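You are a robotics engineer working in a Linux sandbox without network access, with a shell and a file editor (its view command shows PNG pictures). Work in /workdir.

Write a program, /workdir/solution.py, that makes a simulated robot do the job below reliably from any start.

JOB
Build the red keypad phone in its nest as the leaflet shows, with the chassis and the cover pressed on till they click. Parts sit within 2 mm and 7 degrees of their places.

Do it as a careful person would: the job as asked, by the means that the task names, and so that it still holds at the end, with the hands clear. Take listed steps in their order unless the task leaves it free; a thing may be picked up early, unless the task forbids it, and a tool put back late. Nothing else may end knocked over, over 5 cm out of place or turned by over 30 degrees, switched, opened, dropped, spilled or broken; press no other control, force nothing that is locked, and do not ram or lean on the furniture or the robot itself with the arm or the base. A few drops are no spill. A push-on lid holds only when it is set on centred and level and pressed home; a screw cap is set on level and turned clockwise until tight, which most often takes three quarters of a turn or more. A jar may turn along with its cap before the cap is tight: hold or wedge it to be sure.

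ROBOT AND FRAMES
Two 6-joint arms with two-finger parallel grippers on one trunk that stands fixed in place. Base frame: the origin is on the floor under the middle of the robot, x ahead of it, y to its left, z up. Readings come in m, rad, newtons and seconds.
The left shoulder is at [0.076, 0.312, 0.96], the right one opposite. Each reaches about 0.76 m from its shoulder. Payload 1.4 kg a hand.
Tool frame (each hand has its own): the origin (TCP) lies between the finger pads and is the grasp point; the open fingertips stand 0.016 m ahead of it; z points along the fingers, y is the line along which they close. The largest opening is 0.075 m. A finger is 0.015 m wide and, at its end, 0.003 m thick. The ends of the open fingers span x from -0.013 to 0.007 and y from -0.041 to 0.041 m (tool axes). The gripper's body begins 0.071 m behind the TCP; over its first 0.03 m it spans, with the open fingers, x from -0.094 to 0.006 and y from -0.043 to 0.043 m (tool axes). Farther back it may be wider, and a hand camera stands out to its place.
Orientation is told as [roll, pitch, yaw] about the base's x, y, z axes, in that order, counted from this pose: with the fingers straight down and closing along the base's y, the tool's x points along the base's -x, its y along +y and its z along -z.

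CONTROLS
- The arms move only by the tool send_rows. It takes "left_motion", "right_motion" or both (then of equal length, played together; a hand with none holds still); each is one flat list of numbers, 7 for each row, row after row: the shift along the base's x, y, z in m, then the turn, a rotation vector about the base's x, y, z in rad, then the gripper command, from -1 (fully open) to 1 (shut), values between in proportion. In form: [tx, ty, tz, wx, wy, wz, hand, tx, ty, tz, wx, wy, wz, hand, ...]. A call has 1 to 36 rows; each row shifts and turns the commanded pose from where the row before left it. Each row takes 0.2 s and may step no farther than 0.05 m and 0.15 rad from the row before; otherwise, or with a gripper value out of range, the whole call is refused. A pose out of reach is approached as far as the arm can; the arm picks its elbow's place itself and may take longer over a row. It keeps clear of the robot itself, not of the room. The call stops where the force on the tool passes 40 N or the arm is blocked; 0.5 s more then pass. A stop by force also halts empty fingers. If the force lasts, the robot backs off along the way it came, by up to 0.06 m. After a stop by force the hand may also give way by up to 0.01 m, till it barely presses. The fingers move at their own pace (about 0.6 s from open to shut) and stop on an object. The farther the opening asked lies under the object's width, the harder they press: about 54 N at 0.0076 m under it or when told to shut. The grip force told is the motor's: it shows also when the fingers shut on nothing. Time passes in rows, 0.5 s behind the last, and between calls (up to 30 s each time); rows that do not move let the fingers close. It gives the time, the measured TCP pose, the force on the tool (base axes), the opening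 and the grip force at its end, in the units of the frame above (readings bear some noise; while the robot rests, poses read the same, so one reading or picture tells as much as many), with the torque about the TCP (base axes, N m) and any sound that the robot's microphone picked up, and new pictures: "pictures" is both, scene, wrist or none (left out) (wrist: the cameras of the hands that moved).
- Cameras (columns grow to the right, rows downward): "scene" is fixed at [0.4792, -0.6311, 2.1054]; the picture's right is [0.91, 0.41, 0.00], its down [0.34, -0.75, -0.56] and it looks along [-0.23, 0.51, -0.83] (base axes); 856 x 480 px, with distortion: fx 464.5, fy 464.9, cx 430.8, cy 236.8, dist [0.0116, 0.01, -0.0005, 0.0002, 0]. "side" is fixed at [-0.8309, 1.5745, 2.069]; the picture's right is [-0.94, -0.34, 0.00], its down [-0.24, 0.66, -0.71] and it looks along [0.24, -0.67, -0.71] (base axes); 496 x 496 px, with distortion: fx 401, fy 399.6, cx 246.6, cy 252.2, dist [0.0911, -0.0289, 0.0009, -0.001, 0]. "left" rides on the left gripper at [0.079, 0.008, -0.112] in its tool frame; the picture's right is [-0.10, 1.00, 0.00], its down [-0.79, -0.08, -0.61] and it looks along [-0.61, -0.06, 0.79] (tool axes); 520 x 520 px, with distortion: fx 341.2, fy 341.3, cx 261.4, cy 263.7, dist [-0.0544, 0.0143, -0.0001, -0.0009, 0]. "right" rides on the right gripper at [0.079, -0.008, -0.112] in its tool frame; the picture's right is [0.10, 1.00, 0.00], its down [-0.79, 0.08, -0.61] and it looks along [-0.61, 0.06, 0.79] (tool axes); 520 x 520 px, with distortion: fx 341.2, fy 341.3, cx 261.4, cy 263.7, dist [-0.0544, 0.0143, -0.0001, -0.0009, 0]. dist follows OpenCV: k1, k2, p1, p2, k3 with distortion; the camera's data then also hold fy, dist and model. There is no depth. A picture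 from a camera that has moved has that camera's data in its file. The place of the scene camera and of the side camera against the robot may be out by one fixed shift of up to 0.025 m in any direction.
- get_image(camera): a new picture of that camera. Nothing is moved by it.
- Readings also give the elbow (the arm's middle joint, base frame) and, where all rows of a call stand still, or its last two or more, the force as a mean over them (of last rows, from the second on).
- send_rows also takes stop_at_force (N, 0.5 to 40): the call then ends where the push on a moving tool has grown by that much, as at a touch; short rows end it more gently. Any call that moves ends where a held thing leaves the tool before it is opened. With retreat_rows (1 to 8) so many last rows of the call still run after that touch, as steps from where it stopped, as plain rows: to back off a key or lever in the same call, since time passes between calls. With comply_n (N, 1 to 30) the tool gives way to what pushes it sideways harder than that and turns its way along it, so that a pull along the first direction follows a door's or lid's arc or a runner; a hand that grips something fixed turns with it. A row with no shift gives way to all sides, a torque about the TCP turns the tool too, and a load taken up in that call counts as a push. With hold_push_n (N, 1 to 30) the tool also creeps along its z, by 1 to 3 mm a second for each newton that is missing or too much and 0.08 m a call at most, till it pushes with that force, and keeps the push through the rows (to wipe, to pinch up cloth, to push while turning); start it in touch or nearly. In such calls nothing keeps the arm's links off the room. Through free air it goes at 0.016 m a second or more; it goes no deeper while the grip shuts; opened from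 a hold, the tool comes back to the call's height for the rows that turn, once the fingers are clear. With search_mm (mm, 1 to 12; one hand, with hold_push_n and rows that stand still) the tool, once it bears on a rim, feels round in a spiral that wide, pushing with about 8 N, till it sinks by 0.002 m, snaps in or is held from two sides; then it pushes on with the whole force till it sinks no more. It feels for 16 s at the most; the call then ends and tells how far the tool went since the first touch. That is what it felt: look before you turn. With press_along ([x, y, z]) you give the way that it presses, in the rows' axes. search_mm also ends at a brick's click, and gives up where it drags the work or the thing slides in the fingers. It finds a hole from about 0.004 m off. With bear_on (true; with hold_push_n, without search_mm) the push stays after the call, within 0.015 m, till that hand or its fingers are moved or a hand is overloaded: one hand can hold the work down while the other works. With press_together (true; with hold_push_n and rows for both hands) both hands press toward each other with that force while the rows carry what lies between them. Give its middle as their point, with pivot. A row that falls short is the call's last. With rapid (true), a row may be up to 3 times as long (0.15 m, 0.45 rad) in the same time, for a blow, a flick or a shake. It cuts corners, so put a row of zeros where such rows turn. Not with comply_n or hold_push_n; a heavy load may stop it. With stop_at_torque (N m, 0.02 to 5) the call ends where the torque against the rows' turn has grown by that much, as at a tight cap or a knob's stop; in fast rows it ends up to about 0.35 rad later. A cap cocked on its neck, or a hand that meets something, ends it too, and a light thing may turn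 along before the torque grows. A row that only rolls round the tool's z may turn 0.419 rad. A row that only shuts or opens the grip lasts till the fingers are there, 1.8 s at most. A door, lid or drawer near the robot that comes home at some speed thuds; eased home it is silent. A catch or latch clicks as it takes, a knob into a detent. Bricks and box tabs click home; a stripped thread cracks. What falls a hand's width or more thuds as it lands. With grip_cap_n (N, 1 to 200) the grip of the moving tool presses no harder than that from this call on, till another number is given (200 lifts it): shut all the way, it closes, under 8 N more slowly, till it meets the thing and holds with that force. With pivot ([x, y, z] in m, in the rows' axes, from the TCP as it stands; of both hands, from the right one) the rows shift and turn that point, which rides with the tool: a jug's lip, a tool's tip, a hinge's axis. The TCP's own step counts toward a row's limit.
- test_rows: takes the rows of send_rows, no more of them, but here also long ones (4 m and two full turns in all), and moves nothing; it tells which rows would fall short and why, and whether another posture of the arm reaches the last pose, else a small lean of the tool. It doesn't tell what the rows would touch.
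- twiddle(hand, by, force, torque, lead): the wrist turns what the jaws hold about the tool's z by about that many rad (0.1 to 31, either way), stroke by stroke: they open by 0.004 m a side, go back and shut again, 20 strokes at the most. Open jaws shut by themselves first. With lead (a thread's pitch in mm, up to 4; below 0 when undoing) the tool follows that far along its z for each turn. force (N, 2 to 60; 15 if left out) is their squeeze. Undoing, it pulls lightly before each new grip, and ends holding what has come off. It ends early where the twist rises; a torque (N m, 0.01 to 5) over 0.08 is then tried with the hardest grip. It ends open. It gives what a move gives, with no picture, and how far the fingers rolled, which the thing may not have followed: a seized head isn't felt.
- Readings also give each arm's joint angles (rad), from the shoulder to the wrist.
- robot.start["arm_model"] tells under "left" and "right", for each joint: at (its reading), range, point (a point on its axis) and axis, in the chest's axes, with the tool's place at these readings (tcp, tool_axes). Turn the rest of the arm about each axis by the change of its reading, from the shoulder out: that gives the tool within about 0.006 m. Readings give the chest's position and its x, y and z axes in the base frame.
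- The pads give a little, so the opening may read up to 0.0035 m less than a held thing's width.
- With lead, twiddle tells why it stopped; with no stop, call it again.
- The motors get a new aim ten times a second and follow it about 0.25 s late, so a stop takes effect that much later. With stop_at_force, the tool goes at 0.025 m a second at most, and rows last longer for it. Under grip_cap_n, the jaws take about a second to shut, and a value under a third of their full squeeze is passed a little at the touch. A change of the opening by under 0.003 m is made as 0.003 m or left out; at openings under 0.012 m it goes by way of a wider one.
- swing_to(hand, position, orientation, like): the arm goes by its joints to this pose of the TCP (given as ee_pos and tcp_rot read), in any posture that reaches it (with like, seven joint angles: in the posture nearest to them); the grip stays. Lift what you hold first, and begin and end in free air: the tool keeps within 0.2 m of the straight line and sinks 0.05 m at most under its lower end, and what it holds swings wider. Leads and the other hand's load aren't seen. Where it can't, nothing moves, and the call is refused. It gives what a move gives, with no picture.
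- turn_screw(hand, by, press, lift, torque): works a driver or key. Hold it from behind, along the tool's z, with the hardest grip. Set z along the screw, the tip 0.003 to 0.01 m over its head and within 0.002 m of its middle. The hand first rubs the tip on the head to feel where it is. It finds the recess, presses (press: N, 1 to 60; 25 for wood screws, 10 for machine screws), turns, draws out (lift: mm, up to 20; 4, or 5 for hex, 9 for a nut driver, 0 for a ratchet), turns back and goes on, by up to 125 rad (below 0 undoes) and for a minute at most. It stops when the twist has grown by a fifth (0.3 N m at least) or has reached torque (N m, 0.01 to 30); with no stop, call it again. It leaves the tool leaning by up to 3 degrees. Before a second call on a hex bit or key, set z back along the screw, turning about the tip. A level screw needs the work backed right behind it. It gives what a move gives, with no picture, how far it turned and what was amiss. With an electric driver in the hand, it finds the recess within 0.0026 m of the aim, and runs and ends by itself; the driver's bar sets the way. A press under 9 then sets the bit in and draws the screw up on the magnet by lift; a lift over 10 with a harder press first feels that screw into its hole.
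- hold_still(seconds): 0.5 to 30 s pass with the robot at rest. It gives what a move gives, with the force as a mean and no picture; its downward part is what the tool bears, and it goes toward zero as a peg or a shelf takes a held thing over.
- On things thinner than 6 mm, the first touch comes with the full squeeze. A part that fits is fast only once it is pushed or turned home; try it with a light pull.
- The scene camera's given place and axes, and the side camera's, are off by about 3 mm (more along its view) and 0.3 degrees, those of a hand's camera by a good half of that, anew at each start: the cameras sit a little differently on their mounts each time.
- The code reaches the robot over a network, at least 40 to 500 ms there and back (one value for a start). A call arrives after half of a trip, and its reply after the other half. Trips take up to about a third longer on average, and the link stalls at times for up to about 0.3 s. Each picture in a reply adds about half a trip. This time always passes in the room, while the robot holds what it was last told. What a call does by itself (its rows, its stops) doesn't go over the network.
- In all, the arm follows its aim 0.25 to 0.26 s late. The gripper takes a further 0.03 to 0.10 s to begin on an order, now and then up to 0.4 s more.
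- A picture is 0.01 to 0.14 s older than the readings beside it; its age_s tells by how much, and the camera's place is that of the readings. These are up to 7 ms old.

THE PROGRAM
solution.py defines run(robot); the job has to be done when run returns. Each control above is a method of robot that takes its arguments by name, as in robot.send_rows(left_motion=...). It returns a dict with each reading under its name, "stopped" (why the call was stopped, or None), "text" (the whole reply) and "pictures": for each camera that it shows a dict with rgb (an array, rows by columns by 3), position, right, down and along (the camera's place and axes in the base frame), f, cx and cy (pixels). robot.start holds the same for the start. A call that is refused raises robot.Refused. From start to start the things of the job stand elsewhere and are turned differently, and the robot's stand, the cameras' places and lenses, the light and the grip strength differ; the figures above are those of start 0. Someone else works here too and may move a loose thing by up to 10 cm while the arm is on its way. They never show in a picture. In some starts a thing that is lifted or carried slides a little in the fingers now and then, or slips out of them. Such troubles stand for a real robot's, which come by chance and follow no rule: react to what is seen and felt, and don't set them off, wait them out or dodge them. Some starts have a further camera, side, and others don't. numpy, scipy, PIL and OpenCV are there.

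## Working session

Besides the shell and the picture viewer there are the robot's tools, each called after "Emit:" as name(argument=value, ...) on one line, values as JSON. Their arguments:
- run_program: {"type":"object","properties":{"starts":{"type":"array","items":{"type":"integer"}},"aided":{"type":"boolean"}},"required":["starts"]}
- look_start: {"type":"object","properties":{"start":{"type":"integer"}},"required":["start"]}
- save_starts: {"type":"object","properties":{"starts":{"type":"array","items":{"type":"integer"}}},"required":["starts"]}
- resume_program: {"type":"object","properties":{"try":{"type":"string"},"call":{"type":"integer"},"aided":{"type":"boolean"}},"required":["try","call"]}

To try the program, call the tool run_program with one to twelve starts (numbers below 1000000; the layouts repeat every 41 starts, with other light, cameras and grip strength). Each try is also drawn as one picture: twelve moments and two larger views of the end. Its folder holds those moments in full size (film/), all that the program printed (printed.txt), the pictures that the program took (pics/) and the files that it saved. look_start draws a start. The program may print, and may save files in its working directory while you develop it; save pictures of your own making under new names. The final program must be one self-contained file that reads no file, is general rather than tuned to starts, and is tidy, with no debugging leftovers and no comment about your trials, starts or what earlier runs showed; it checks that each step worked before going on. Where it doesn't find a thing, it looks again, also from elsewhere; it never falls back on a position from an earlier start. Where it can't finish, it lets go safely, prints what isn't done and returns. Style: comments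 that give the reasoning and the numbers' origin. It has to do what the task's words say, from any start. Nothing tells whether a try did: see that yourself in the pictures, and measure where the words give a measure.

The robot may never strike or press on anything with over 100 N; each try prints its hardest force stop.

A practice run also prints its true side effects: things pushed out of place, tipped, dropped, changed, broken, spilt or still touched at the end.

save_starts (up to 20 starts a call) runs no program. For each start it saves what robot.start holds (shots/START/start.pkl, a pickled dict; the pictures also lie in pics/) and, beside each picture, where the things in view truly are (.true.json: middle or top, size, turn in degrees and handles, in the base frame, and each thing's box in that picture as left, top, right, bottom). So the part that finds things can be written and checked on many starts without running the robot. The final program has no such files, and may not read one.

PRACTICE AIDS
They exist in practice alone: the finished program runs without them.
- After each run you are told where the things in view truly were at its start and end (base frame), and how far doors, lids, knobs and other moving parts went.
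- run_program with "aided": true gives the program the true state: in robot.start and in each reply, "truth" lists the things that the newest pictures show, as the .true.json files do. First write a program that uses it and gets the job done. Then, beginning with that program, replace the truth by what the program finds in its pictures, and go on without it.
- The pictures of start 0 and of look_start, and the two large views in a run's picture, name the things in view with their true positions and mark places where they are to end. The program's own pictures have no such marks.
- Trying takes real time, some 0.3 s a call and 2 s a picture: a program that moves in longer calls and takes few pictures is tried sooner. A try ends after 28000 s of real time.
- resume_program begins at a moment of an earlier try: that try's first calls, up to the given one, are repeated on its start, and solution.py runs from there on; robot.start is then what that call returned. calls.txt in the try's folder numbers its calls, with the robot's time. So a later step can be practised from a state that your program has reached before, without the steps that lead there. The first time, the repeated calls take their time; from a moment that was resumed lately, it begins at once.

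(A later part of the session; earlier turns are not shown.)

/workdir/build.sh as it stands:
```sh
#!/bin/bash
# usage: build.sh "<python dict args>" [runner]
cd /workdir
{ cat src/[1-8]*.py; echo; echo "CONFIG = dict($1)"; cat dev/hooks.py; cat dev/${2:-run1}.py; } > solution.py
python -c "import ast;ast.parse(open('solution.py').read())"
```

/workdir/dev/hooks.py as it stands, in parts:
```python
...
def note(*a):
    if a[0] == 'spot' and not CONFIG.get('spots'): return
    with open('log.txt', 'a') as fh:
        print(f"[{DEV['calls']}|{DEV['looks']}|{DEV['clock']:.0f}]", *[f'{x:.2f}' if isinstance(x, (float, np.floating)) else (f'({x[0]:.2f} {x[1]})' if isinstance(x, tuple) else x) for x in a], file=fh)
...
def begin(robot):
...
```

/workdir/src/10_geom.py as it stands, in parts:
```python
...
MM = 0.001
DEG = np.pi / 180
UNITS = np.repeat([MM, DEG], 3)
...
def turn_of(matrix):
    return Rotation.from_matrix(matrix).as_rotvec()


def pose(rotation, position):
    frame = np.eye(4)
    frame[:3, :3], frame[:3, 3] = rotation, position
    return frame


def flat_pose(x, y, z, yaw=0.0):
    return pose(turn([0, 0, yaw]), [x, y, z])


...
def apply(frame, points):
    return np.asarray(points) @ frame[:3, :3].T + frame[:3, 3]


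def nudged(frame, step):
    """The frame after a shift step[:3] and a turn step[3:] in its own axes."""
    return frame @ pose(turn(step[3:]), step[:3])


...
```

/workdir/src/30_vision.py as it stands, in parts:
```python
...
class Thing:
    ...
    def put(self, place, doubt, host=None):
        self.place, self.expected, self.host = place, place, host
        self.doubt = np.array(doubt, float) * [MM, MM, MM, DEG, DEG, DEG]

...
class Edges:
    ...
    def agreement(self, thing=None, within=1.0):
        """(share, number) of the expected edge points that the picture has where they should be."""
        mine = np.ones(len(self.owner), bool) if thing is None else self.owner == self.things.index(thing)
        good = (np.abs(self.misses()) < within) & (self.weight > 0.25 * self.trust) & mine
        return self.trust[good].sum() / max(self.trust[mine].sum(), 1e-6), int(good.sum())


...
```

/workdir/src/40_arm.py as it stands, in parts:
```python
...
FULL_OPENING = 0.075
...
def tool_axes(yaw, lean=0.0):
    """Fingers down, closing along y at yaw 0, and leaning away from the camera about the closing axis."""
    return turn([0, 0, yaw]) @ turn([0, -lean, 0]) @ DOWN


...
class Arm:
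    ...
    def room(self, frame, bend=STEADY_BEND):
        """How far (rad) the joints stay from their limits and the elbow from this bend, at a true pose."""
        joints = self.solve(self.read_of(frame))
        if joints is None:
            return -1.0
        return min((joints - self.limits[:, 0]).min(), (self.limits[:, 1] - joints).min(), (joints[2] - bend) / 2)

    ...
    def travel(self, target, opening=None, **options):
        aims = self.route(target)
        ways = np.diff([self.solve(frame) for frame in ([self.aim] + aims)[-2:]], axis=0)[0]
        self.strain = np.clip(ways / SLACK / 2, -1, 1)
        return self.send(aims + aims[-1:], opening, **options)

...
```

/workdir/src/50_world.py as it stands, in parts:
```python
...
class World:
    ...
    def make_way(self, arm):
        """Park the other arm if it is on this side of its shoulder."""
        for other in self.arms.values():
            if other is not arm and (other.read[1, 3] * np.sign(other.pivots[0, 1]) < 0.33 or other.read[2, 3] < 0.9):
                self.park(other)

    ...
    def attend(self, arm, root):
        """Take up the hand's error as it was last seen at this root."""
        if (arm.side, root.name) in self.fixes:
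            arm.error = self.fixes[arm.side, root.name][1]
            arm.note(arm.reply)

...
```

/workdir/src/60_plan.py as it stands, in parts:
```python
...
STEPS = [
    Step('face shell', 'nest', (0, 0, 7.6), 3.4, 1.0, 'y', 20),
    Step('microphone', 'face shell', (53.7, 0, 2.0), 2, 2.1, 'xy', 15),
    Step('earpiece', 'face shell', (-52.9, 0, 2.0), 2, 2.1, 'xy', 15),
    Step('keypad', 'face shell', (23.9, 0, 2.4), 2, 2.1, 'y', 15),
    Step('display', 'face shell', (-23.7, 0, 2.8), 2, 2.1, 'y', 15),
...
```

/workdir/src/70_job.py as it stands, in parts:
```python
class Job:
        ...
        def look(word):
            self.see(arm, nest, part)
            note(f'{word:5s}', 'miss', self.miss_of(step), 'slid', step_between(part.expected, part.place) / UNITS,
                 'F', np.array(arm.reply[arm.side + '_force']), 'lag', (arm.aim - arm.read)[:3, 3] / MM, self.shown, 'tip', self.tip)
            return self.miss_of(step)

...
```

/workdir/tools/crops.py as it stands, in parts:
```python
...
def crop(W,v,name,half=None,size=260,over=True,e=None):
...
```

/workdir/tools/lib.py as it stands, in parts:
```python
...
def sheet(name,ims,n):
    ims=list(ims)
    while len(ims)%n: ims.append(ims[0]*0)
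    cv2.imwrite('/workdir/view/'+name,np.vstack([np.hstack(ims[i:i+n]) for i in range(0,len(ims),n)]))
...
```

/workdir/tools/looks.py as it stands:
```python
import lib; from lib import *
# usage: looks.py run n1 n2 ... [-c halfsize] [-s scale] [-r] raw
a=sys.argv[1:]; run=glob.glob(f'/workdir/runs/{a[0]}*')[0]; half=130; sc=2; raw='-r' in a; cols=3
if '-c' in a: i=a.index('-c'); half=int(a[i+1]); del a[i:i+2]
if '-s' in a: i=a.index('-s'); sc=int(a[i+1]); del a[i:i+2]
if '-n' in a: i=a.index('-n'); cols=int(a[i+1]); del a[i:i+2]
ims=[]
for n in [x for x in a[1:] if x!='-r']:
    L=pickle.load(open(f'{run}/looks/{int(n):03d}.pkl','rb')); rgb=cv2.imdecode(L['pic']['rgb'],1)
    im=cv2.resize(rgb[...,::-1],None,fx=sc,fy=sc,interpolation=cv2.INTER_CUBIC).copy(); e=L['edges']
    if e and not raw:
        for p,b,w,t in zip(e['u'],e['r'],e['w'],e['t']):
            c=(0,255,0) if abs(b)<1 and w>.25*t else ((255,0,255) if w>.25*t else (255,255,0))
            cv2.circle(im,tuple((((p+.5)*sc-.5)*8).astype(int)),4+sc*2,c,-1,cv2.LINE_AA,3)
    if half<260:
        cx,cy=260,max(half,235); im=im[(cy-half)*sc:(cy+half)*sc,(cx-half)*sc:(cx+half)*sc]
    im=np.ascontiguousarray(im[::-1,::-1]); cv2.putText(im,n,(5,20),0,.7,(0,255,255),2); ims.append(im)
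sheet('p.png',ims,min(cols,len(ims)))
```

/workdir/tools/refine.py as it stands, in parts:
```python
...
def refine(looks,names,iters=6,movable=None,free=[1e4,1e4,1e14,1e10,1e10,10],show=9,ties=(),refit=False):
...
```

View /workdir/runs/021_start45/film.png

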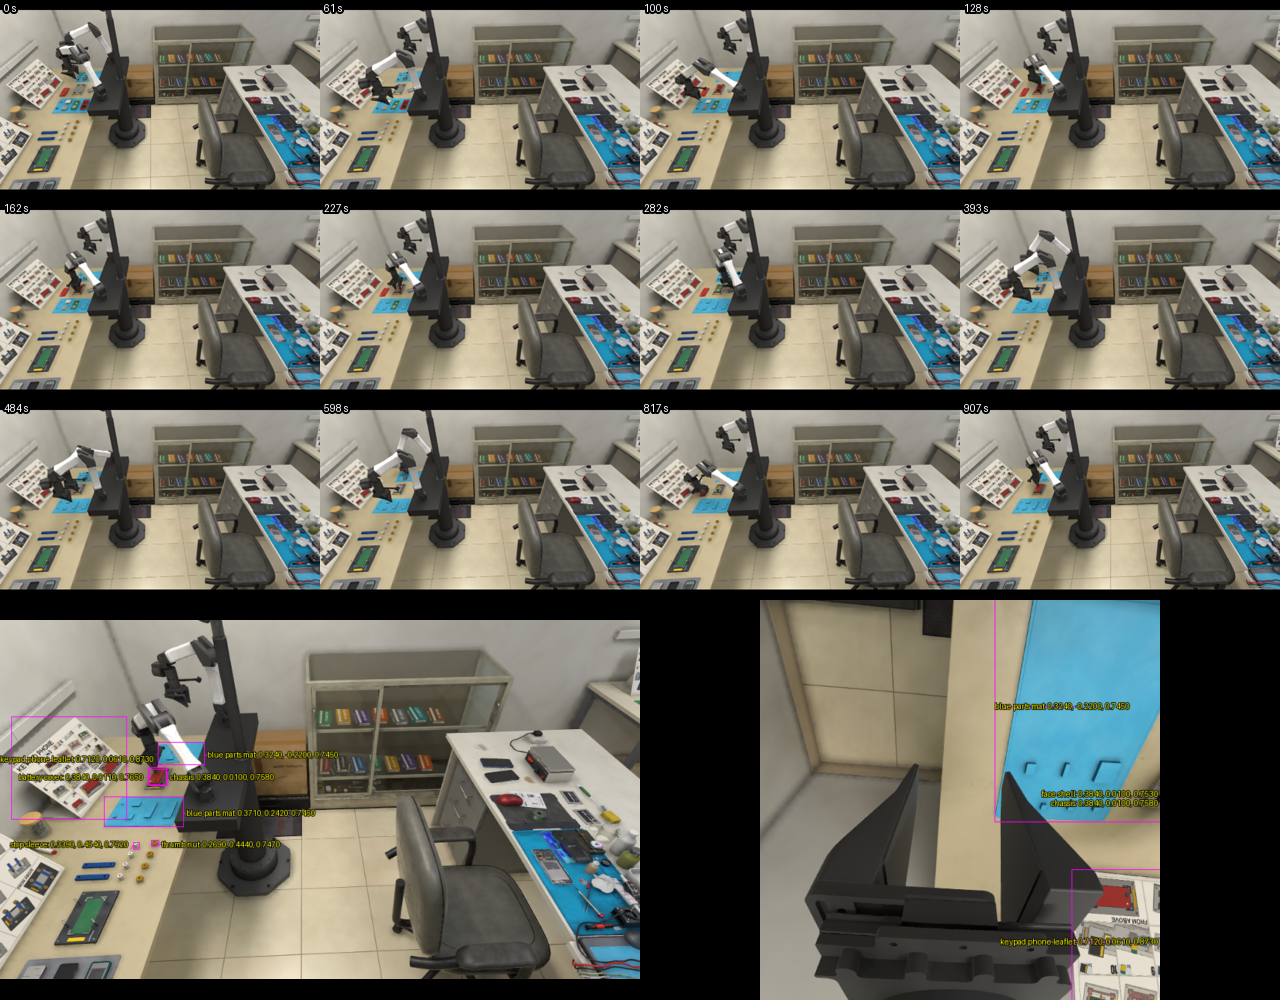

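```bash
cd /workdir && export OMP_NUM_THREADS=1 OPENBLAS_NUM_THREADS=1; python tools/looks.py 021_start45 94 100 110 116 131 148 170 181 -c 75 -s 4 -n 3 -r
```

```text
(no output)
```

View /workdir/view/p.png

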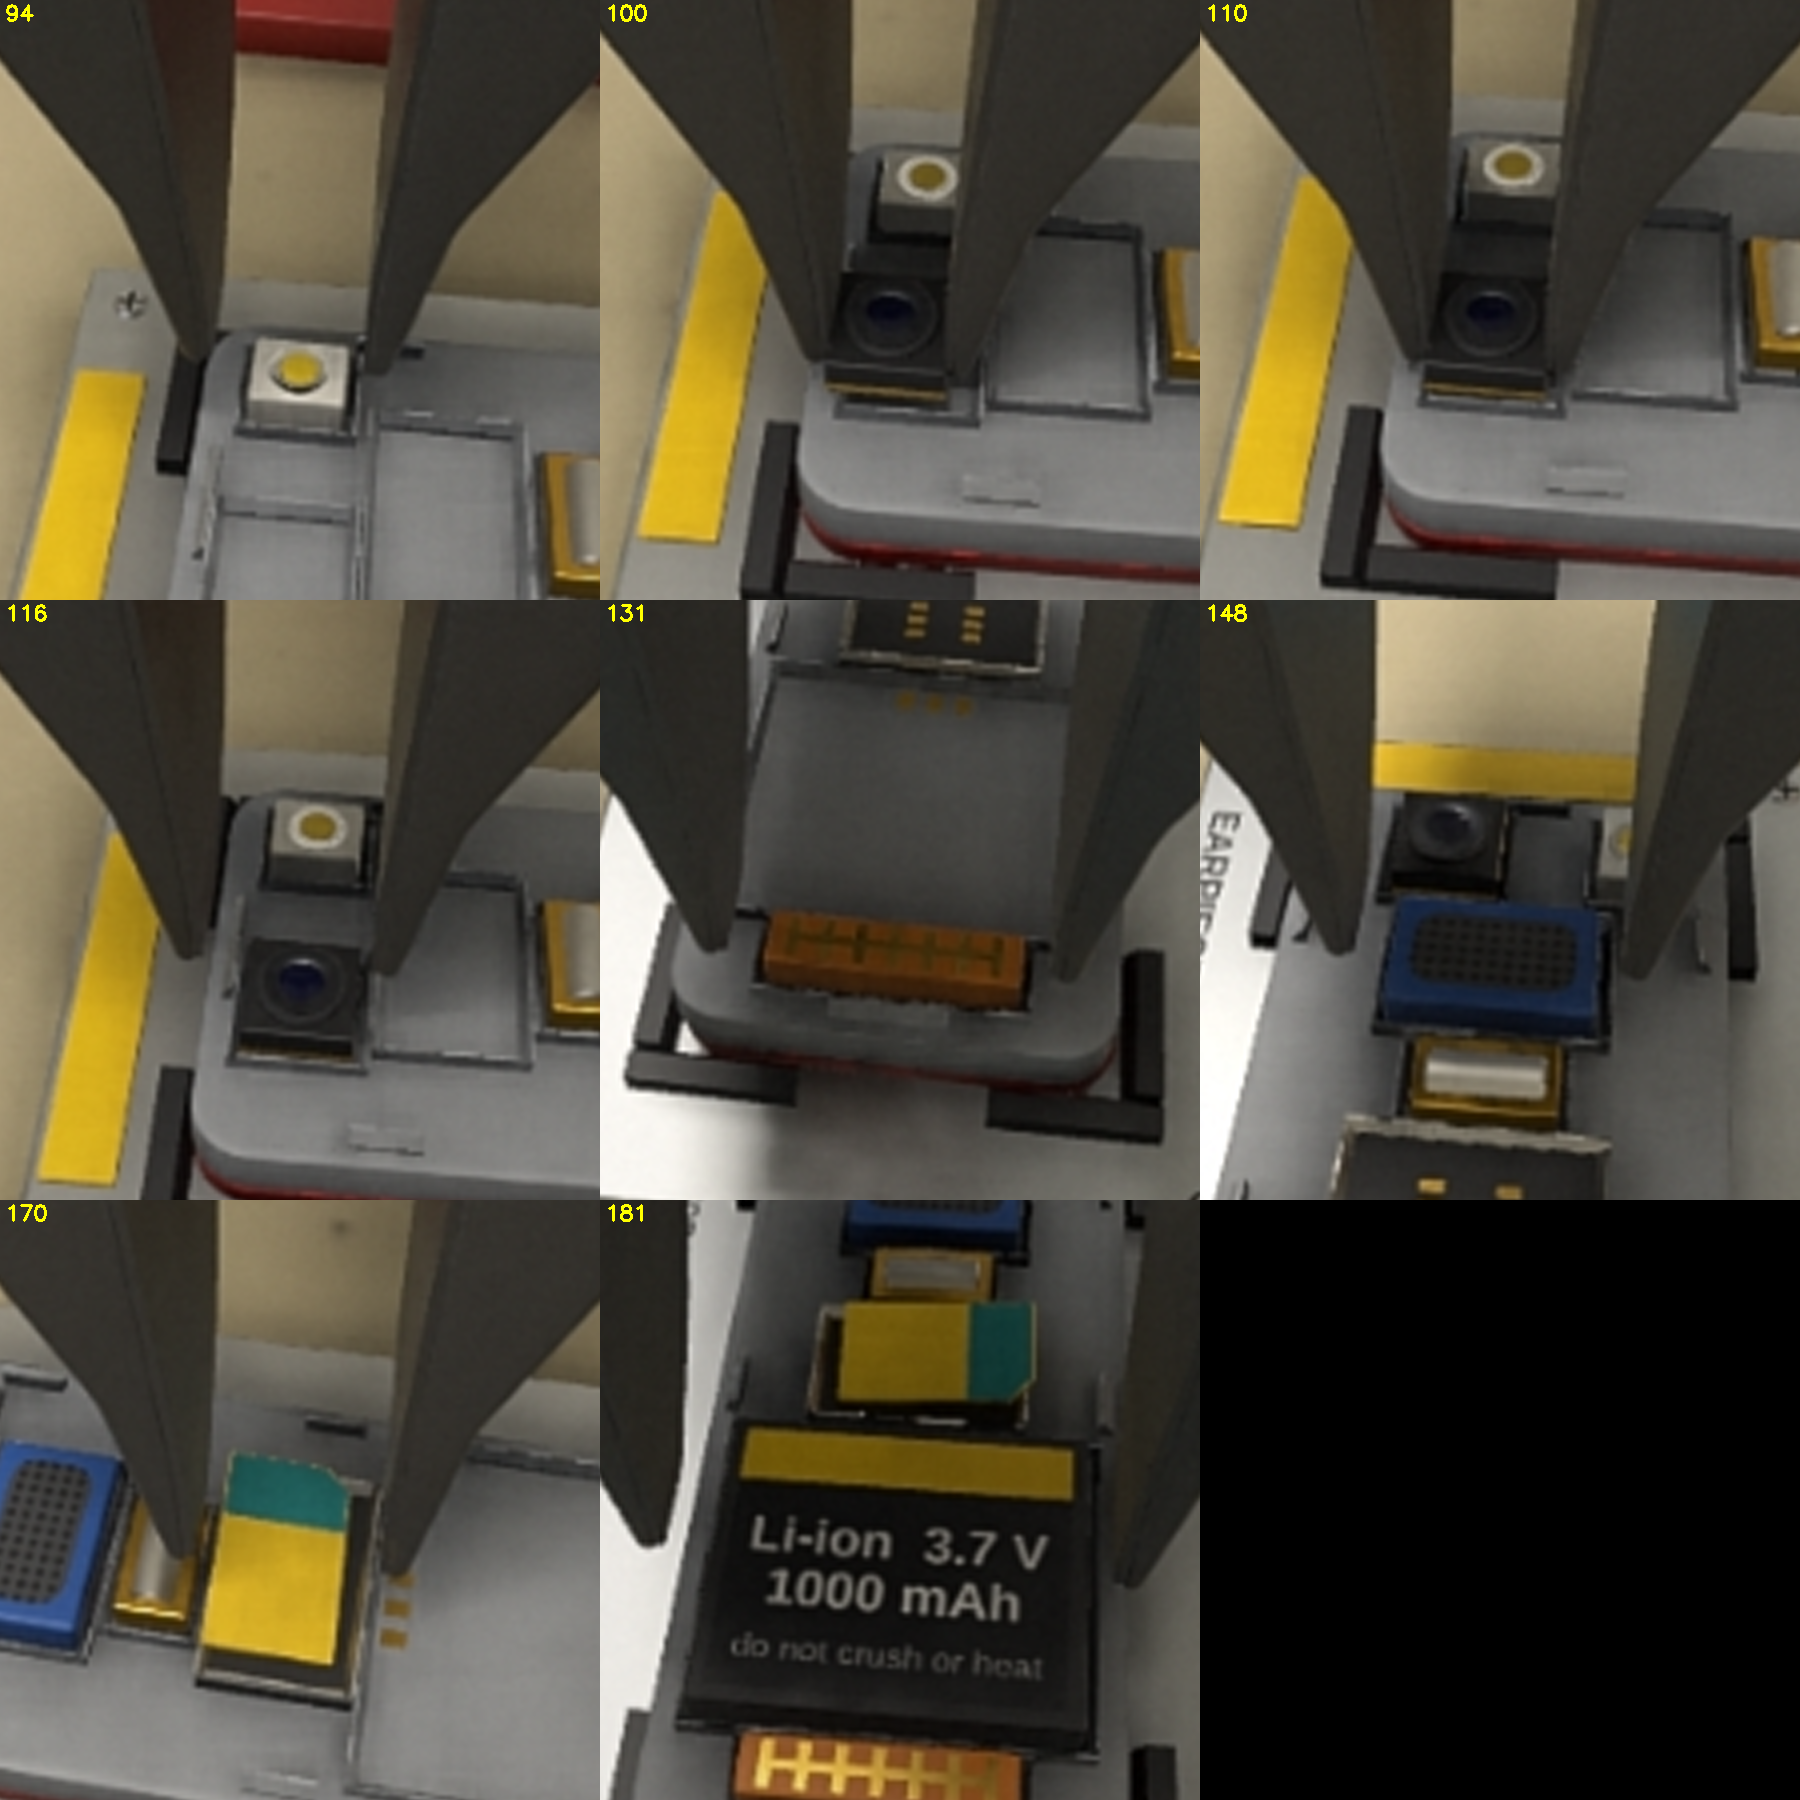

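```bash
cd /workdir && cat > dev/exp4.py <<'EOF'
def run(robot):
    job, index = begin(robot)
    world = job.world; nest = world['nest']
    for side in ('right', 'left'):
        arm = world.arms[side]; world.make_way(arm); world.attend(arm, nest)
        for yaw, lean, x, h in [(0, 0, -35, 22), (0, 0, 30, 22), (80, 0, 20, 22), (80, -15, -35, 25), (-80, 0, -20, 22), (-80, -15, 30, 25), (0, -20, -20, 25), (0, 25, -20, 22), (45, 0, -30, 50), (-45, 0, 0, 50)]:
            target = pose(tool_axes(yaw * DEG, lean * DEG), apply(nest.frame, np.array([x, 0, 25 + h]) * MM))
            if arm.room(target, 0.4) < 0.05: note('skip', yaw, lean); continue
            arm.travel(target, FULL_OPENING); e = world.look(arm, nest); note('view', side, yaw, lean, e and e.agreement())
    arm = world.arms['left']
    for x, y, yaw, lean in [(0.245, 0.265, -20, 0), (0.245, 0.265, -20, -10), (0.245, 0.265, -20, -20), (0.26, 0.265, -20, 0), (0.2, 0.1, 0, 0), (0.2, 0.1, 90, 0), (0.2, 0.1, -90, 0), (0.9, 0.1, 0, 0)]:
        end = pose(tool_axes(yaw * DEG, lean * DEG), [x, y, 0.765])
        rows = np.r_[end[:3, 3] - arm.aim[:3, 3], turn_of(end[:3, :3] @ arm.aim[:3, :3].T), -1].tolist()
        r = job.robot.test_rows(left_motion=rows); note('test', x, y, yaw, lean, list(r), repr(r['text']))
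EOF
./build.sh "resume=('021_start45',14)" exp4
```

```text
(no output)
```

Emit:
resume_program(try="021_start45", call=419, aided=true)

```text
start 45: the program ran to its end; ended at 939 s after 23 calls; force stops 0; side effects: none; picture: runs/022_start45/film.png
truly, at the start (base frame, m): face shell middle [0.263, 0.246, 0.755], turned -92.0 degrees; earpiece middle [0.494, 0.28, 0.752], turned -92.0 degrees; display middle [0.428, 0.283, 0.752], turned -92.0 degrees; keypad middle [0.425, 0.199, 0.752], turned -92.0 degrees; microphone middle [0.491, 0.196, 0.752], turned -92.0 degrees; main board middle [0.349, 0.243, 0.751], turned -92.0 degrees; camera middle [0.441, -0.149, 0.753], turned -88.0 degrees; torch lamp middle [0.443, -0.193, 0.753], turned -88.0 degrees; loudspeaker middle [0.378, -0.276, 0.753], turned -88.0 degrees; vibration motor middle [0.445, -0.237, 0.753], turned -88.0 degrees; small battery middle [0.373, -0.162, 0.753], turned -88.0 degrees; aerial middle [0.376, -0.224, 0.753], turned -88.0 degrees; test card middle [0.446, -0.281, 0.75], turned -88.0 degrees; chassis middle [0.239, 0.016, 0.746], turned 28.0 degrees; battery cover middle [0.516, 0.047, 0.744], turned -91.0 degrees; blue parts mat middle [0.324, -0.22, 0.745], turned -88.0 degrees
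truly, at the end (base frame, m): face shell middle [0.384, 0.01, 0.753], turned -90.0 degrees; display middle [0.384, 0.034, 0.752], turned -90.0 degrees; keypad middle [0.384, -0.014, 0.752], turned -90.0 degrees; main board middle [0.384, 0.011, 0.756], turned -91.0 degrees; camera middle [0.376, 0.061, 0.762], turned -91.0 degrees; torch lamp middle [0.4, 0.061, 0.762], turned -92.0 degrees; loudspeaker middle [0.384, 0.043, 0.762], turned -91.0 degrees; vibration motor middle [0.384, 0.028, 0.762], turned -90.0 degrees; small battery middle [0.383, -0.018, 0.762], turned -91.0 degrees; aerial middle [0.383, -0.043, 0.762], turned -91.0 degrees; test card middle [0.386, 0.014, 0.764], turned -88.0 degrees; chassis middle [0.384, 0.01, 0.758], turned -91.0 degrees; battery cover middle [0.516, 0.047, 0.744], turned -91.0 degrees; blue parts mat middle [0.324, -0.22, 0.745], turned -88.0 degrees; blue parts mat middle [0.371, 0.242, 0.745], turned -92.0 degrees; keypad phone leaflet middle [0.712, 0.061, 0.873], turned -95.0 degrees
```

```bash
cd /workdir && export OMP_NUM_THREADS=1 OPENBLAS_NUM_THREADS=1; cut -c1-420 runs/022_start45/log.txt | grep -v reply; cat > /tmp/x.py <<'EOF'
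import sys; sys.path.insert(0,'/workdir/tools')
from lib import *
T={}
for f in sorted(glob.glob('/workdir/runs/022_start45/looks/*.pkl')): T.update(pickle.load(open(f,'rb'))['truth'])
for t in T.values(): print({k:v for k,v in t.items() if k!='box'})
EOF
python /tmp/x.py | head -15; cat tools/refine.py tools/r2.py tools/crops.py
```

```text
[420|182|802] view right 0 0 (0.89 883)
[421|183|811] view right 0 0 (0.85 776)
[422|184|818] view right 80 0 (0.78 686)
[422|184|818] skip 80 -15
[422|184|818] skip -80 0
[423|185|830] view right -80 -15 (0.82 882)
[423|185|830] skip 0 -20
[424|186|840] view right 0 25 (0.73 728)
[425|187|850] view right 45 0 (0.85 724)
[426|188|859] view right -45 0 (0.87 757)
[428|189|876] view left 0 0 (0.80 769)
[429|190|884] view left 0 0 (0.83 839)
[429|190|884] skip 80 0
[430|191|892] view left 80 -15 (0.83 760)
[431|192|905] view left -80 0 (0.79 761)
[431|192|905] skip -80 -15
[431|192|905] skip 0 -20
[432|193|915] view left 0 25 (0.69 702)
[433|194|923] view left 45 0 (0.85 785)
[434|195|933] view left -45 0 (0.80 736)
[435|195|933] test 0.24 0.27 -20 0 ['stopped', 'text', 'every row is in reach', 'truth', 'pictures'] 'every row is in reach'
[436|195|933] test 0.24 0.27 -20 -10 ['stopped', 'text', 'every row is in reach', 'truth', 'pictures'] 'every row is in reach'
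[437|195|933] test 0.24 0.27 -20 -20 ['stopped', 'text', 'every row is in reach', 'truth', 'pictures'] 'every row is in reach'
[438|195|933] test 0.26 0.27 -20 0 ['stopped', 'text', 'every row is in reach', 'truth', 'pictures'] 'every row is in reach'
[439|195|933] test 0.20 0.10 0 0 ['stopped', 'text', 'every row is in reach', 'truth', 'pictures'] 'every row is in reach'
[440|195|933] test 0.20 0.10 90 0 ['stopped', 'text', 'left hand would fall short', 'truth', 'pictures'] 'left hand would fall short: row 1 (row 1: joint 6 at its end (1 is at the shoulder); short by 0.026 m and 0.279 rad; no clear posture reaches the last pose from here)'
[441|195|933] test 0.20 0.10 -90 0 ['stopped', 'text', 'left hand would fall short', 'truth', 'pictures'] "left hand would fall short: row 1 (row 1: the arm would meet the robot's body; short by 0.029 m and 0.105 rad; no clear posture reaches the last pose from here; it does with the tool turned by [0.0, 0.524, -0.017] rad about the base axes)"
[442|195|933] test 0.90 0.10 0 0 ['stopped', 'text', 'left hand would fall short', 'truth', 'pictures'] 'left hand would fall short: row 1 (row 1: joint 4 at its end (1 is at the shoulder); short by 0.457 m and 0.663 rad; no clear posture reaches the last pose from here)'
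{'name': 'face shell', 'centre': [0.384, 0.01, 0.753], 'size': [0.124, 0.054, 0.01], 'yaw': -90.0, 'tilt': 0, 'foot_top_z': [0.748, 0.758]}
{'name': 'earpiece', 'centre': [0.384, 0.063, 0.752], 'size': [0.01, 0.018, 0.005], 'yaw': -90.0, 'tilt': 0, 'foot_top_z': [0.749, 0.754]}
{'name': 'display', 'centre': [0.384, 0.034, 0.752], 'size': [0.042, 0.04, 0.005], 'yaw': -90.0, 'tilt': 0, 'foot_top_z': [0.749, 0.754]}
{'name': 'keypad', 'centre': [0.384, -0.014, 0.752], 'size': [0.044, 0.042, 0.005], 'yaw': -90.0, 'tilt': 0, 'foot_top_z': [0.749, 0.754]}
{'name': 'microphone', 'centre': [0.384, -0.044, 0.752], 'size': [0.009, 0.013, 0.005], 'yaw': -90.0, 'tilt': 0, 'foot_top_z': [0.749, 0.754]}
{'name': 'main board', 'centre': [0.384, 0.011, 0.756], 'size': [0.116, 0.047, 0.003], 'yaw': -91.0, 'tilt': 0, 'foot_top_z': [0.754, 0.757]}
{'name': 'camera', 'centre': [0.376, 0.061, 0.762], 'size': [0.013, 0.013, 0.006], 'yaw': -91.0, 'tilt': 0, 'foot_top_z': [0.759, 0.765]}
{'name': 'torch lamp', 'centre': [0.4, 0.061, 0.762], 'size': [0.011, 0.009, 0.006], 'yaw': -92.0, 'tilt': 0, 'foot_top_z': [0.759, 0.765]}
{'name': 'loudspeaker', 'centre': [0.384, 0.043, 0.762], 'size': [0.015, 0.024, 0.006], 'yaw': -91.0, 'tilt': 0, 'foot_top_z': [0.759, 0.765]}
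{'name': 'vibration motor', 'centre': [0.384, 0.028, 0.762], 'size': [0.009, 0.016, 0.006], 'yaw': -90.0, 'tilt': 0, 'foot_top_z': [0.759, 0.765]}
{'name': 'small battery', 'centre': [0.383, -0.018, 0.762], 'size': [0.038, 0.044, 0.006], 'yaw': -91.0, 'tilt': 0, 'foot_top_z': [0.759, 0.765]}
{'name': 'aerial', 'centre': [0.383, -0.043, 0.762], 'size': [0.007, 0.03, 0.006], 'yaw': -91.0, 'tilt': 0, 'foot_top_z': [0.759, 0.765]}
{'name': 'test card', 'centre': [0.386, 0.014, 0.764], 'size': [0.015, 0.025, 0.001], 'yaw': -88.0, 'tilt': 7, 'foot_top_z': [0.762, 0.766]}
{'name': 'chassis', 'centre': [0.384, 0.01, 0.758], 'size': [0.124, 0.054, 0.012], 'yaw': -91.0, 'tilt': 0, 'foot_top_z': [0.752, 0.763]}
{'name': 'battery cover', 'centre': [0.516, 0.047, 0.744], 'size': [0.124, 0.054, 0.009], 'yaw': -91.0, 'tilt': 0, 'foot_top_z': [0.74, 0.749]}
import lib; from lib import *
def blocks_of(sh):
    out=[]
    for i in range(len(sh.low)):
        tr=sh.trust[sh.block==i]
        out.append(dict(low=sh.low[i]/MM,high=sh.high[i]/MM,colour=sh.colour[i] if i<len(sh.colour) else None,radius=sh.radius[i]/MM,wall=sh.wall[i]/MM,trust=float(tr.max()) if len(tr) else 0))
    return out
def refine(looks,names,iters=6,movable=None,free=[1e4,1e4,1e14,1e10,1e10,10],show=9,ties=(),refit=False):
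    data=[]
    for run,n in looks:
        W,arm,v,L=look_at(run,n)
        if L['edges'] is None: continue
        if refit:
            arm.learn_error(v.read)
            if not W.fix(arm,W[L['root']],v,.1): continue
        root=W[L['root']]; data.append((run,W,arm,v,[t for t in W.known if root in t.chain()]))
    B={n:blocks_of(SHAPES[n]) for n in names}; P={n:np.zeros((len(B[n]),6)) for n in names}
    place={}
    for run,W,arm,v,tr in data:
        for t in tr:
            if t.name in (names if movable is None else movable): place.setdefault((run,t.name),t.place)
    col={}; k=0
    for n in names: col[n]=k; k+=6*len(B[n])
    for key in place: col[key]=k; k+=6
    for i in range(len(data)): col[i]=k; k+=6
    for it in range(iters):
        shapes={}
        for n in names:
            bl=[]
            for b,p in zip(B[n],P[n]):
                flat=b['high'][2]-b['low'][2]<.1
                bl.append({**b,'low':b['low']+[p[0]-p[2],p[1]-p[3],p[4] if flat else p[5]],'high':b['high']+[p[0]+p[2],p[1]+p[3],p[4]],'radius':max(0,min(b['radius'],*((b['high']-b['low'])[:2]/2+p[2:4])))})
            shapes[n]=Shape(*bl)
        H=np.zeros((k,k)); g=np.zeros(k); rs=[]
        for i,(run,W,arm,v,tr) in enumerate(data):
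            for n in names: W[n].shape=shapes[n]
            mov=[t for t in tr if (run,t.name) in place]
            for t in mov: t.place=place[run,t.name]
            e=Edges(v,W.known,tr); e.search(3 if it<2 else 2); r=e.misses(); w=e.weight/(1+(r/(1 if it<2 else .6))**2)**2*9
            J=np.zeros((len(r),k)); S=e.slopes([arm.hand]+mov); J[:,col[i]:col[i]+6]=S[:,:6]
            for j,t in enumerate(mov): J[:,col[run,t.name]:col[run,t.name]+6]=S[:,6+6*j:12+6*j]
            for t in tr:
                if t.name not in names: continue
                m=np.nonzero(e.owner==W.known.index(t))[0]; sh=t.shape; bi=sh.block[e.index[m]]; push=e.slopes([t])[m,:3]*MM
                s=(e.local[m,:2]-sh.middle[bi])/((sh.high-sh.low)[bi,:2]/2); top=np.abs(e.local[m,2]-sh.high[bi,2])<1e-6
                for c,val in enumerate([push[:,0],push[:,1],push[:,0]*s[:,0],push[:,1]*s[:,1],push[:,2]*top,push[:,2]*~top]): J[m,col[t.name]+6*bi+c]=val
            u=np.nonzero(np.abs(J).sum(0))[0]; Ju=J[:,u]; H[np.ix_(u,u)]+=Ju.T@(Ju*w[:,None]); g[u]+=Ju.T@(w*r); rs.append(np.sqrt((w*r*r).sum()/w.sum()))
        f=np.ones(k)*1e2; off=np.zeros(k)
        for n in names:
            pr=np.tile([1,1,2,2,1,1.],(len(B[n]),1)); pr[0,:2]=1e4; pr[0,2:5]=1e4 if movable is not None and n!='nest' else pr[0,2:5]; f[col[n]:col[n]+pr.size]=pr.ravel(); off[col[n]:col[n]+pr.size]=P[n].ravel()
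        for key in place: f[col[key]:col[key]+6]=free
        for n,i,j,sg in ties:
            for c in range(6):
                if sg[c]==0: continue
                a,b=col[n]+6*i+c,col[n]+6*j+c; H[a,a]+=1e4; H[b,b]+=1e4; H[a,b]-=1e4*sg[c]; H[b,a]-=1e4*sg[c]; r=off[a]-sg[c]*off[b]; g[a]+=1e4*r; g[b]-=1e4*r*sg[c]
        H+=np.diag(f); d=-np.linalg.solve(H,g+f*off); C=np.sqrt(np.diag(np.linalg.inv(H)))
        for n in names: P[n]+=d[col[n]:col[n]+P[n].size].reshape(-1,6)
        for key in place: place[key]=nudged(place[key],d[col[key]:col[key]+6])
        for i,(run,W,arm,v,tr) in enumerate(data): arm.hand.place=nudged(arm.hand.place,d[col[i]:col[i]+6])
    print('rms',np.mean(rs)); refine.data=data
    for key in place: print(key,step_between(flat_pose(0,0,0),place[key])/UNITS,C[col[key]+2]/MM)
    for n in names:
        print(n,*[f'| {r}: {step_between(flat_pose(0,0,0),place[r,m])[[0,1,5]]/[MM,MM,DEG]}' for r,m in place if m==n])
        for j,(b,p) in enumerate(list(zip(B[n],P[n]))[:show]):
            c=C[col[n]+6*j:][:6]; sz=(b['high']-b['low'])[:2]+2*p[2:4]; at=(b['high']+b['low'])[:2]/2+p[:2]
            print(f"    {sz[0]:.2f} x {sz[1]:.2f} at ({at[0]:.2f},{at[1]:.2f}) top {b['high'][2]+p[4]:.2f}±{c[4]:.2f}", f"low {b['low'][2]+p[5]:.2f}±{c[5]:.2f}" if b['high'][2]-b['low'][2]>.1 else '')
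if __name__=='__main__':
    refine([('013',n) for n in range(7,25)]+[('012',n) for n in(8,9,22,23,24,40,41,42)],list(KITS['left mat']))
    refine([('013',n) for n in range(25,34)]+[('014',n) for n in range(7,26)],list(KITS['right mat']))
from refine import *
Z=[0,0,0,0,1,0]; S=[1,1,1,1,1,1]
refine([('016',n) for n in (12,13,14,17,18,19,20,21)]+[('015',n) for n in(78,79,80,81)]+[('014',26)],['chassis'],movable=[],show=20,refit=True,
  ties=[('chassis',12,j,Z) for j in range(13,18)]+[('chassis',3,j,S) for j in range(4,9)]+[('chassis',9,j,S) for j in (10,11)]+[('chassis',1,2,[1,1,1,1,0,0])])
ims=[]
for run,W,arm,v,tr in refine.data[:9]:
    e=Edges(v,W.known,tr); e.search(2); ims.append(draw(v,e,2,(110,60,410,330)))
sheet('p.png',ims[1:7],3)
m=lambda x,y:[x,y,1,1,1,1]
refine([('016',n) for n in (7,8,9,10,22,23,24,25,26,29,32,38)]+[('015',n) for n in (19,24,26,32,37,41,46,50)]+[('012',n) for n in(21,28,39,50,58)],['nest'],movable=['face shell'],free=[1e4]*3+[1e10,1e10,10],show=20,
  ties=[('nest',3,4,m(1,-1)),('nest',3,5,m(-1,1)),('nest',3,6,m(-1,-1)),('nest',7,8,m(1,-1)),('nest',7,9,m(-1,1)),('nest',7,10,m(-1,-1)),('nest',3,7,Z)])
refine([('016',15),('014',29),('014',31)],['battery cover'],movable=[])
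import lib; from lib import *
def crop(W,v,name,half=None,size=260,over=True,e=None):
    p=W[name]; c=v.project(apply(p.frame,[[0,0,p.shape.high[0,2]/2]]))[0]
    half=half or int(np.hypot(*p.shape.size[:2])*1000*1.15+6); sc=size/(2*half)
    M=np.array([[-sc,0,size/2+sc*c[0]],[0,-sc,size/2+sc*c[1]]])
    im=cv2.warpAffine(v.rgb[...,::-1],M,(size,size),flags=cv2.INTER_CUBIC)
    im=(255*(im/255.)**0.8).astype(np.uint8)
    if over:
        e=e or Edges(v,W.known,[p]); e.search(2.5); u=v.pixels(e.in_camera())@M[:,:2].T+M[:,2]
        for a,b,w,t in zip(u,e.misses(),e.weight,e.trust):
            cv2.circle(im,tuple((a*8).astype(int)),10,(0,255,0) if abs(b)<.5 and w>.25*t else ((255,0,255) if w>.25*t else (255,255,0)),-1,cv2.LINE_AA,3)
    return im
SETS={'microphone':[('013',7),('013',8),('013',9)],'earpiece':[('013',10),('013',11),('013',12)],'keypad':[('013',13),('013',14),('013',15)],'display':[('013',16),('013',17),('013',18)],
'main board':[('013',19),('013',20),('013',21)],'face shell':[('013',22),('013',23),('013',24)],
'camera':[('013',25),('013',26),('013',27)],'torch lamp':[('014',9),('014',10),('014',11)],'vibration motor':[('014',12),('014',13),('014',14)],'test card':[('014',15),('014',16),('014',17)],
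'loudspeaker':[('014',18),('014',19),('014',20)],'aerial':[('014',21),('014',22),('014',23)],'small battery':[('014',24),('014',25),('014',22)]}
if __name__=='__main__':
    ims=[]
    for name in SETS:
        if name.split()[-1][:3] not in sys.argv[1:]: continue
        for run,n in SETS[name]:
            W,arm,v,L=look_at(run,n); ims.append(crop(W,v,name,over='-r' not in sys.argv))
    sheet('p.png',ims,6)
```

```bash
cd /workdir && export OMP_NUM_THREADS=1 OPENBLAS_NUM_THREADS=1; cat > tools/r3.py <<'EOF'
import refine as RF; from refine import *
import crops
orig=RF.look_at
IN=['vibration motor','torch lamp','camera','aerial','loudspeaker','small battery']
def la(run,n):
    W,arm,v,L=orig(run,n)
    if run=='022':
        for st in STEPS:
            if st.part in IN: W[st.part].put(flat_pose(*np.array([*st.seat[:2],7.3])*MM),(.7,.7,.05,.01,.01,1),W['chassis'])
        W['test card'].put(nudged(flat_pose(-.0037,.002,.0122),np.array([0,0,0,6,0,3])*UNITS),(1,1,1,4,4,3),W['chassis'])
    return W,arm,v,L
RF.look_at=la
if __name__=='__main__':
  refine([('022',n) for n in range(182,196)],IN,iters=8,movable=IN+['chassis','test card'],free=[1e4,1e4,1e4,1e2,1e2,10],refit=True)
  ims=[]
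  for name in ['camera','vibration motor','loudspeaker','test card']:
    for i in (0,2,3,7,9,10):
        run,W,arm,v,tr=refine.data[i]; ims.append(crops.crop(W,v,name,size=300))
  sheet('p.png',ims,6)
EOF
python tools/r3.py
```

```text
rms 0.2276801535335147
('022', 'vibration motor') [-17.57   0.35   6.99   1.58  -2.17   0.85] 0.04826376188920959
('022', 'torch lamp') [-50.65  15.6    7.14  -0.6   -0.24  -0.81] 0.05064538294403852
('022', 'camera') [-50.95  -7.49   6.89   1.61  -1.17  -0.34] 0.060306901750002896
('022', 'aerial') [52.92 -0.1   7.12 -0.23  1.7   0.02] 0.05151148261147757
('022', 'loudspeaker') [-32.68  -0.21   6.96   0.08  -0.3    0.01] 0.04031289026349893
('022', 'test card') [-4.05  1.83 11.34  3.06  4.32  1.83] 0.035482047396624125
('022', 'small battery') [28.05 -0.59  7.35 -0.12  0.32 -0.05] 0.053697076705510514
('022', 'chassis') [-0.15 -0.21  4.26  0.71 -0.12 -0.37] 0.031168465998465383
vibration motor | 022: [-17.57   0.35   0.85]
    8.91 x 16.10 at (0.00,-0.00) top 4.20±0.01 low 2.32±0.32
    8.74 x 15.85 at (-0.11,-0.05) top 2.54±0.69 low 0.55±0.77
    4.88 x 12.47 at (-0.04,0.25) top 4.50±0.06 
torch lamp | 022: [-50.65  15.6   -0.81]
    11.01 x 9.10 at (0.00,-0.00) top 5.45±0.01 low 0.30±1.00
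    4.30 x 4.33 at (-0.03,0.05) top 5.87±0.05 
camera | 022: [-50.95  -7.49  -0.34]
    13.01 x 12.99 at (-0.00,-0.00) top 4.80±0.01 low 1.58±0.13
    13.71 x 13.66 at (0.45,0.38) top 1.34±0.30 low 1.16±0.32
aerial | 022: [52.92 -0.1   0.02]
    6.86 x 29.89 at (-0.00,0.00) top 5.80±0.01 low -0.14±0.12
loudspeaker | 022: [-32.68  -0.21   0.01]
    14.59 x 23.62 at (-0.00,0.00) top 5.70±0.01 low 0.05±0.07
    9.62 x 18.97 at (0.10,-0.05) top 6.33±0.03 
small battery | 022: [28.05 -0.59 -0.05]
    38.13 x 44.13 at (0.00,-0.00) top 5.75±0.01 low 0.91±0.09
    7.33 x 40.31 at (-13.71,0.28) top 6.03±0.07 
```

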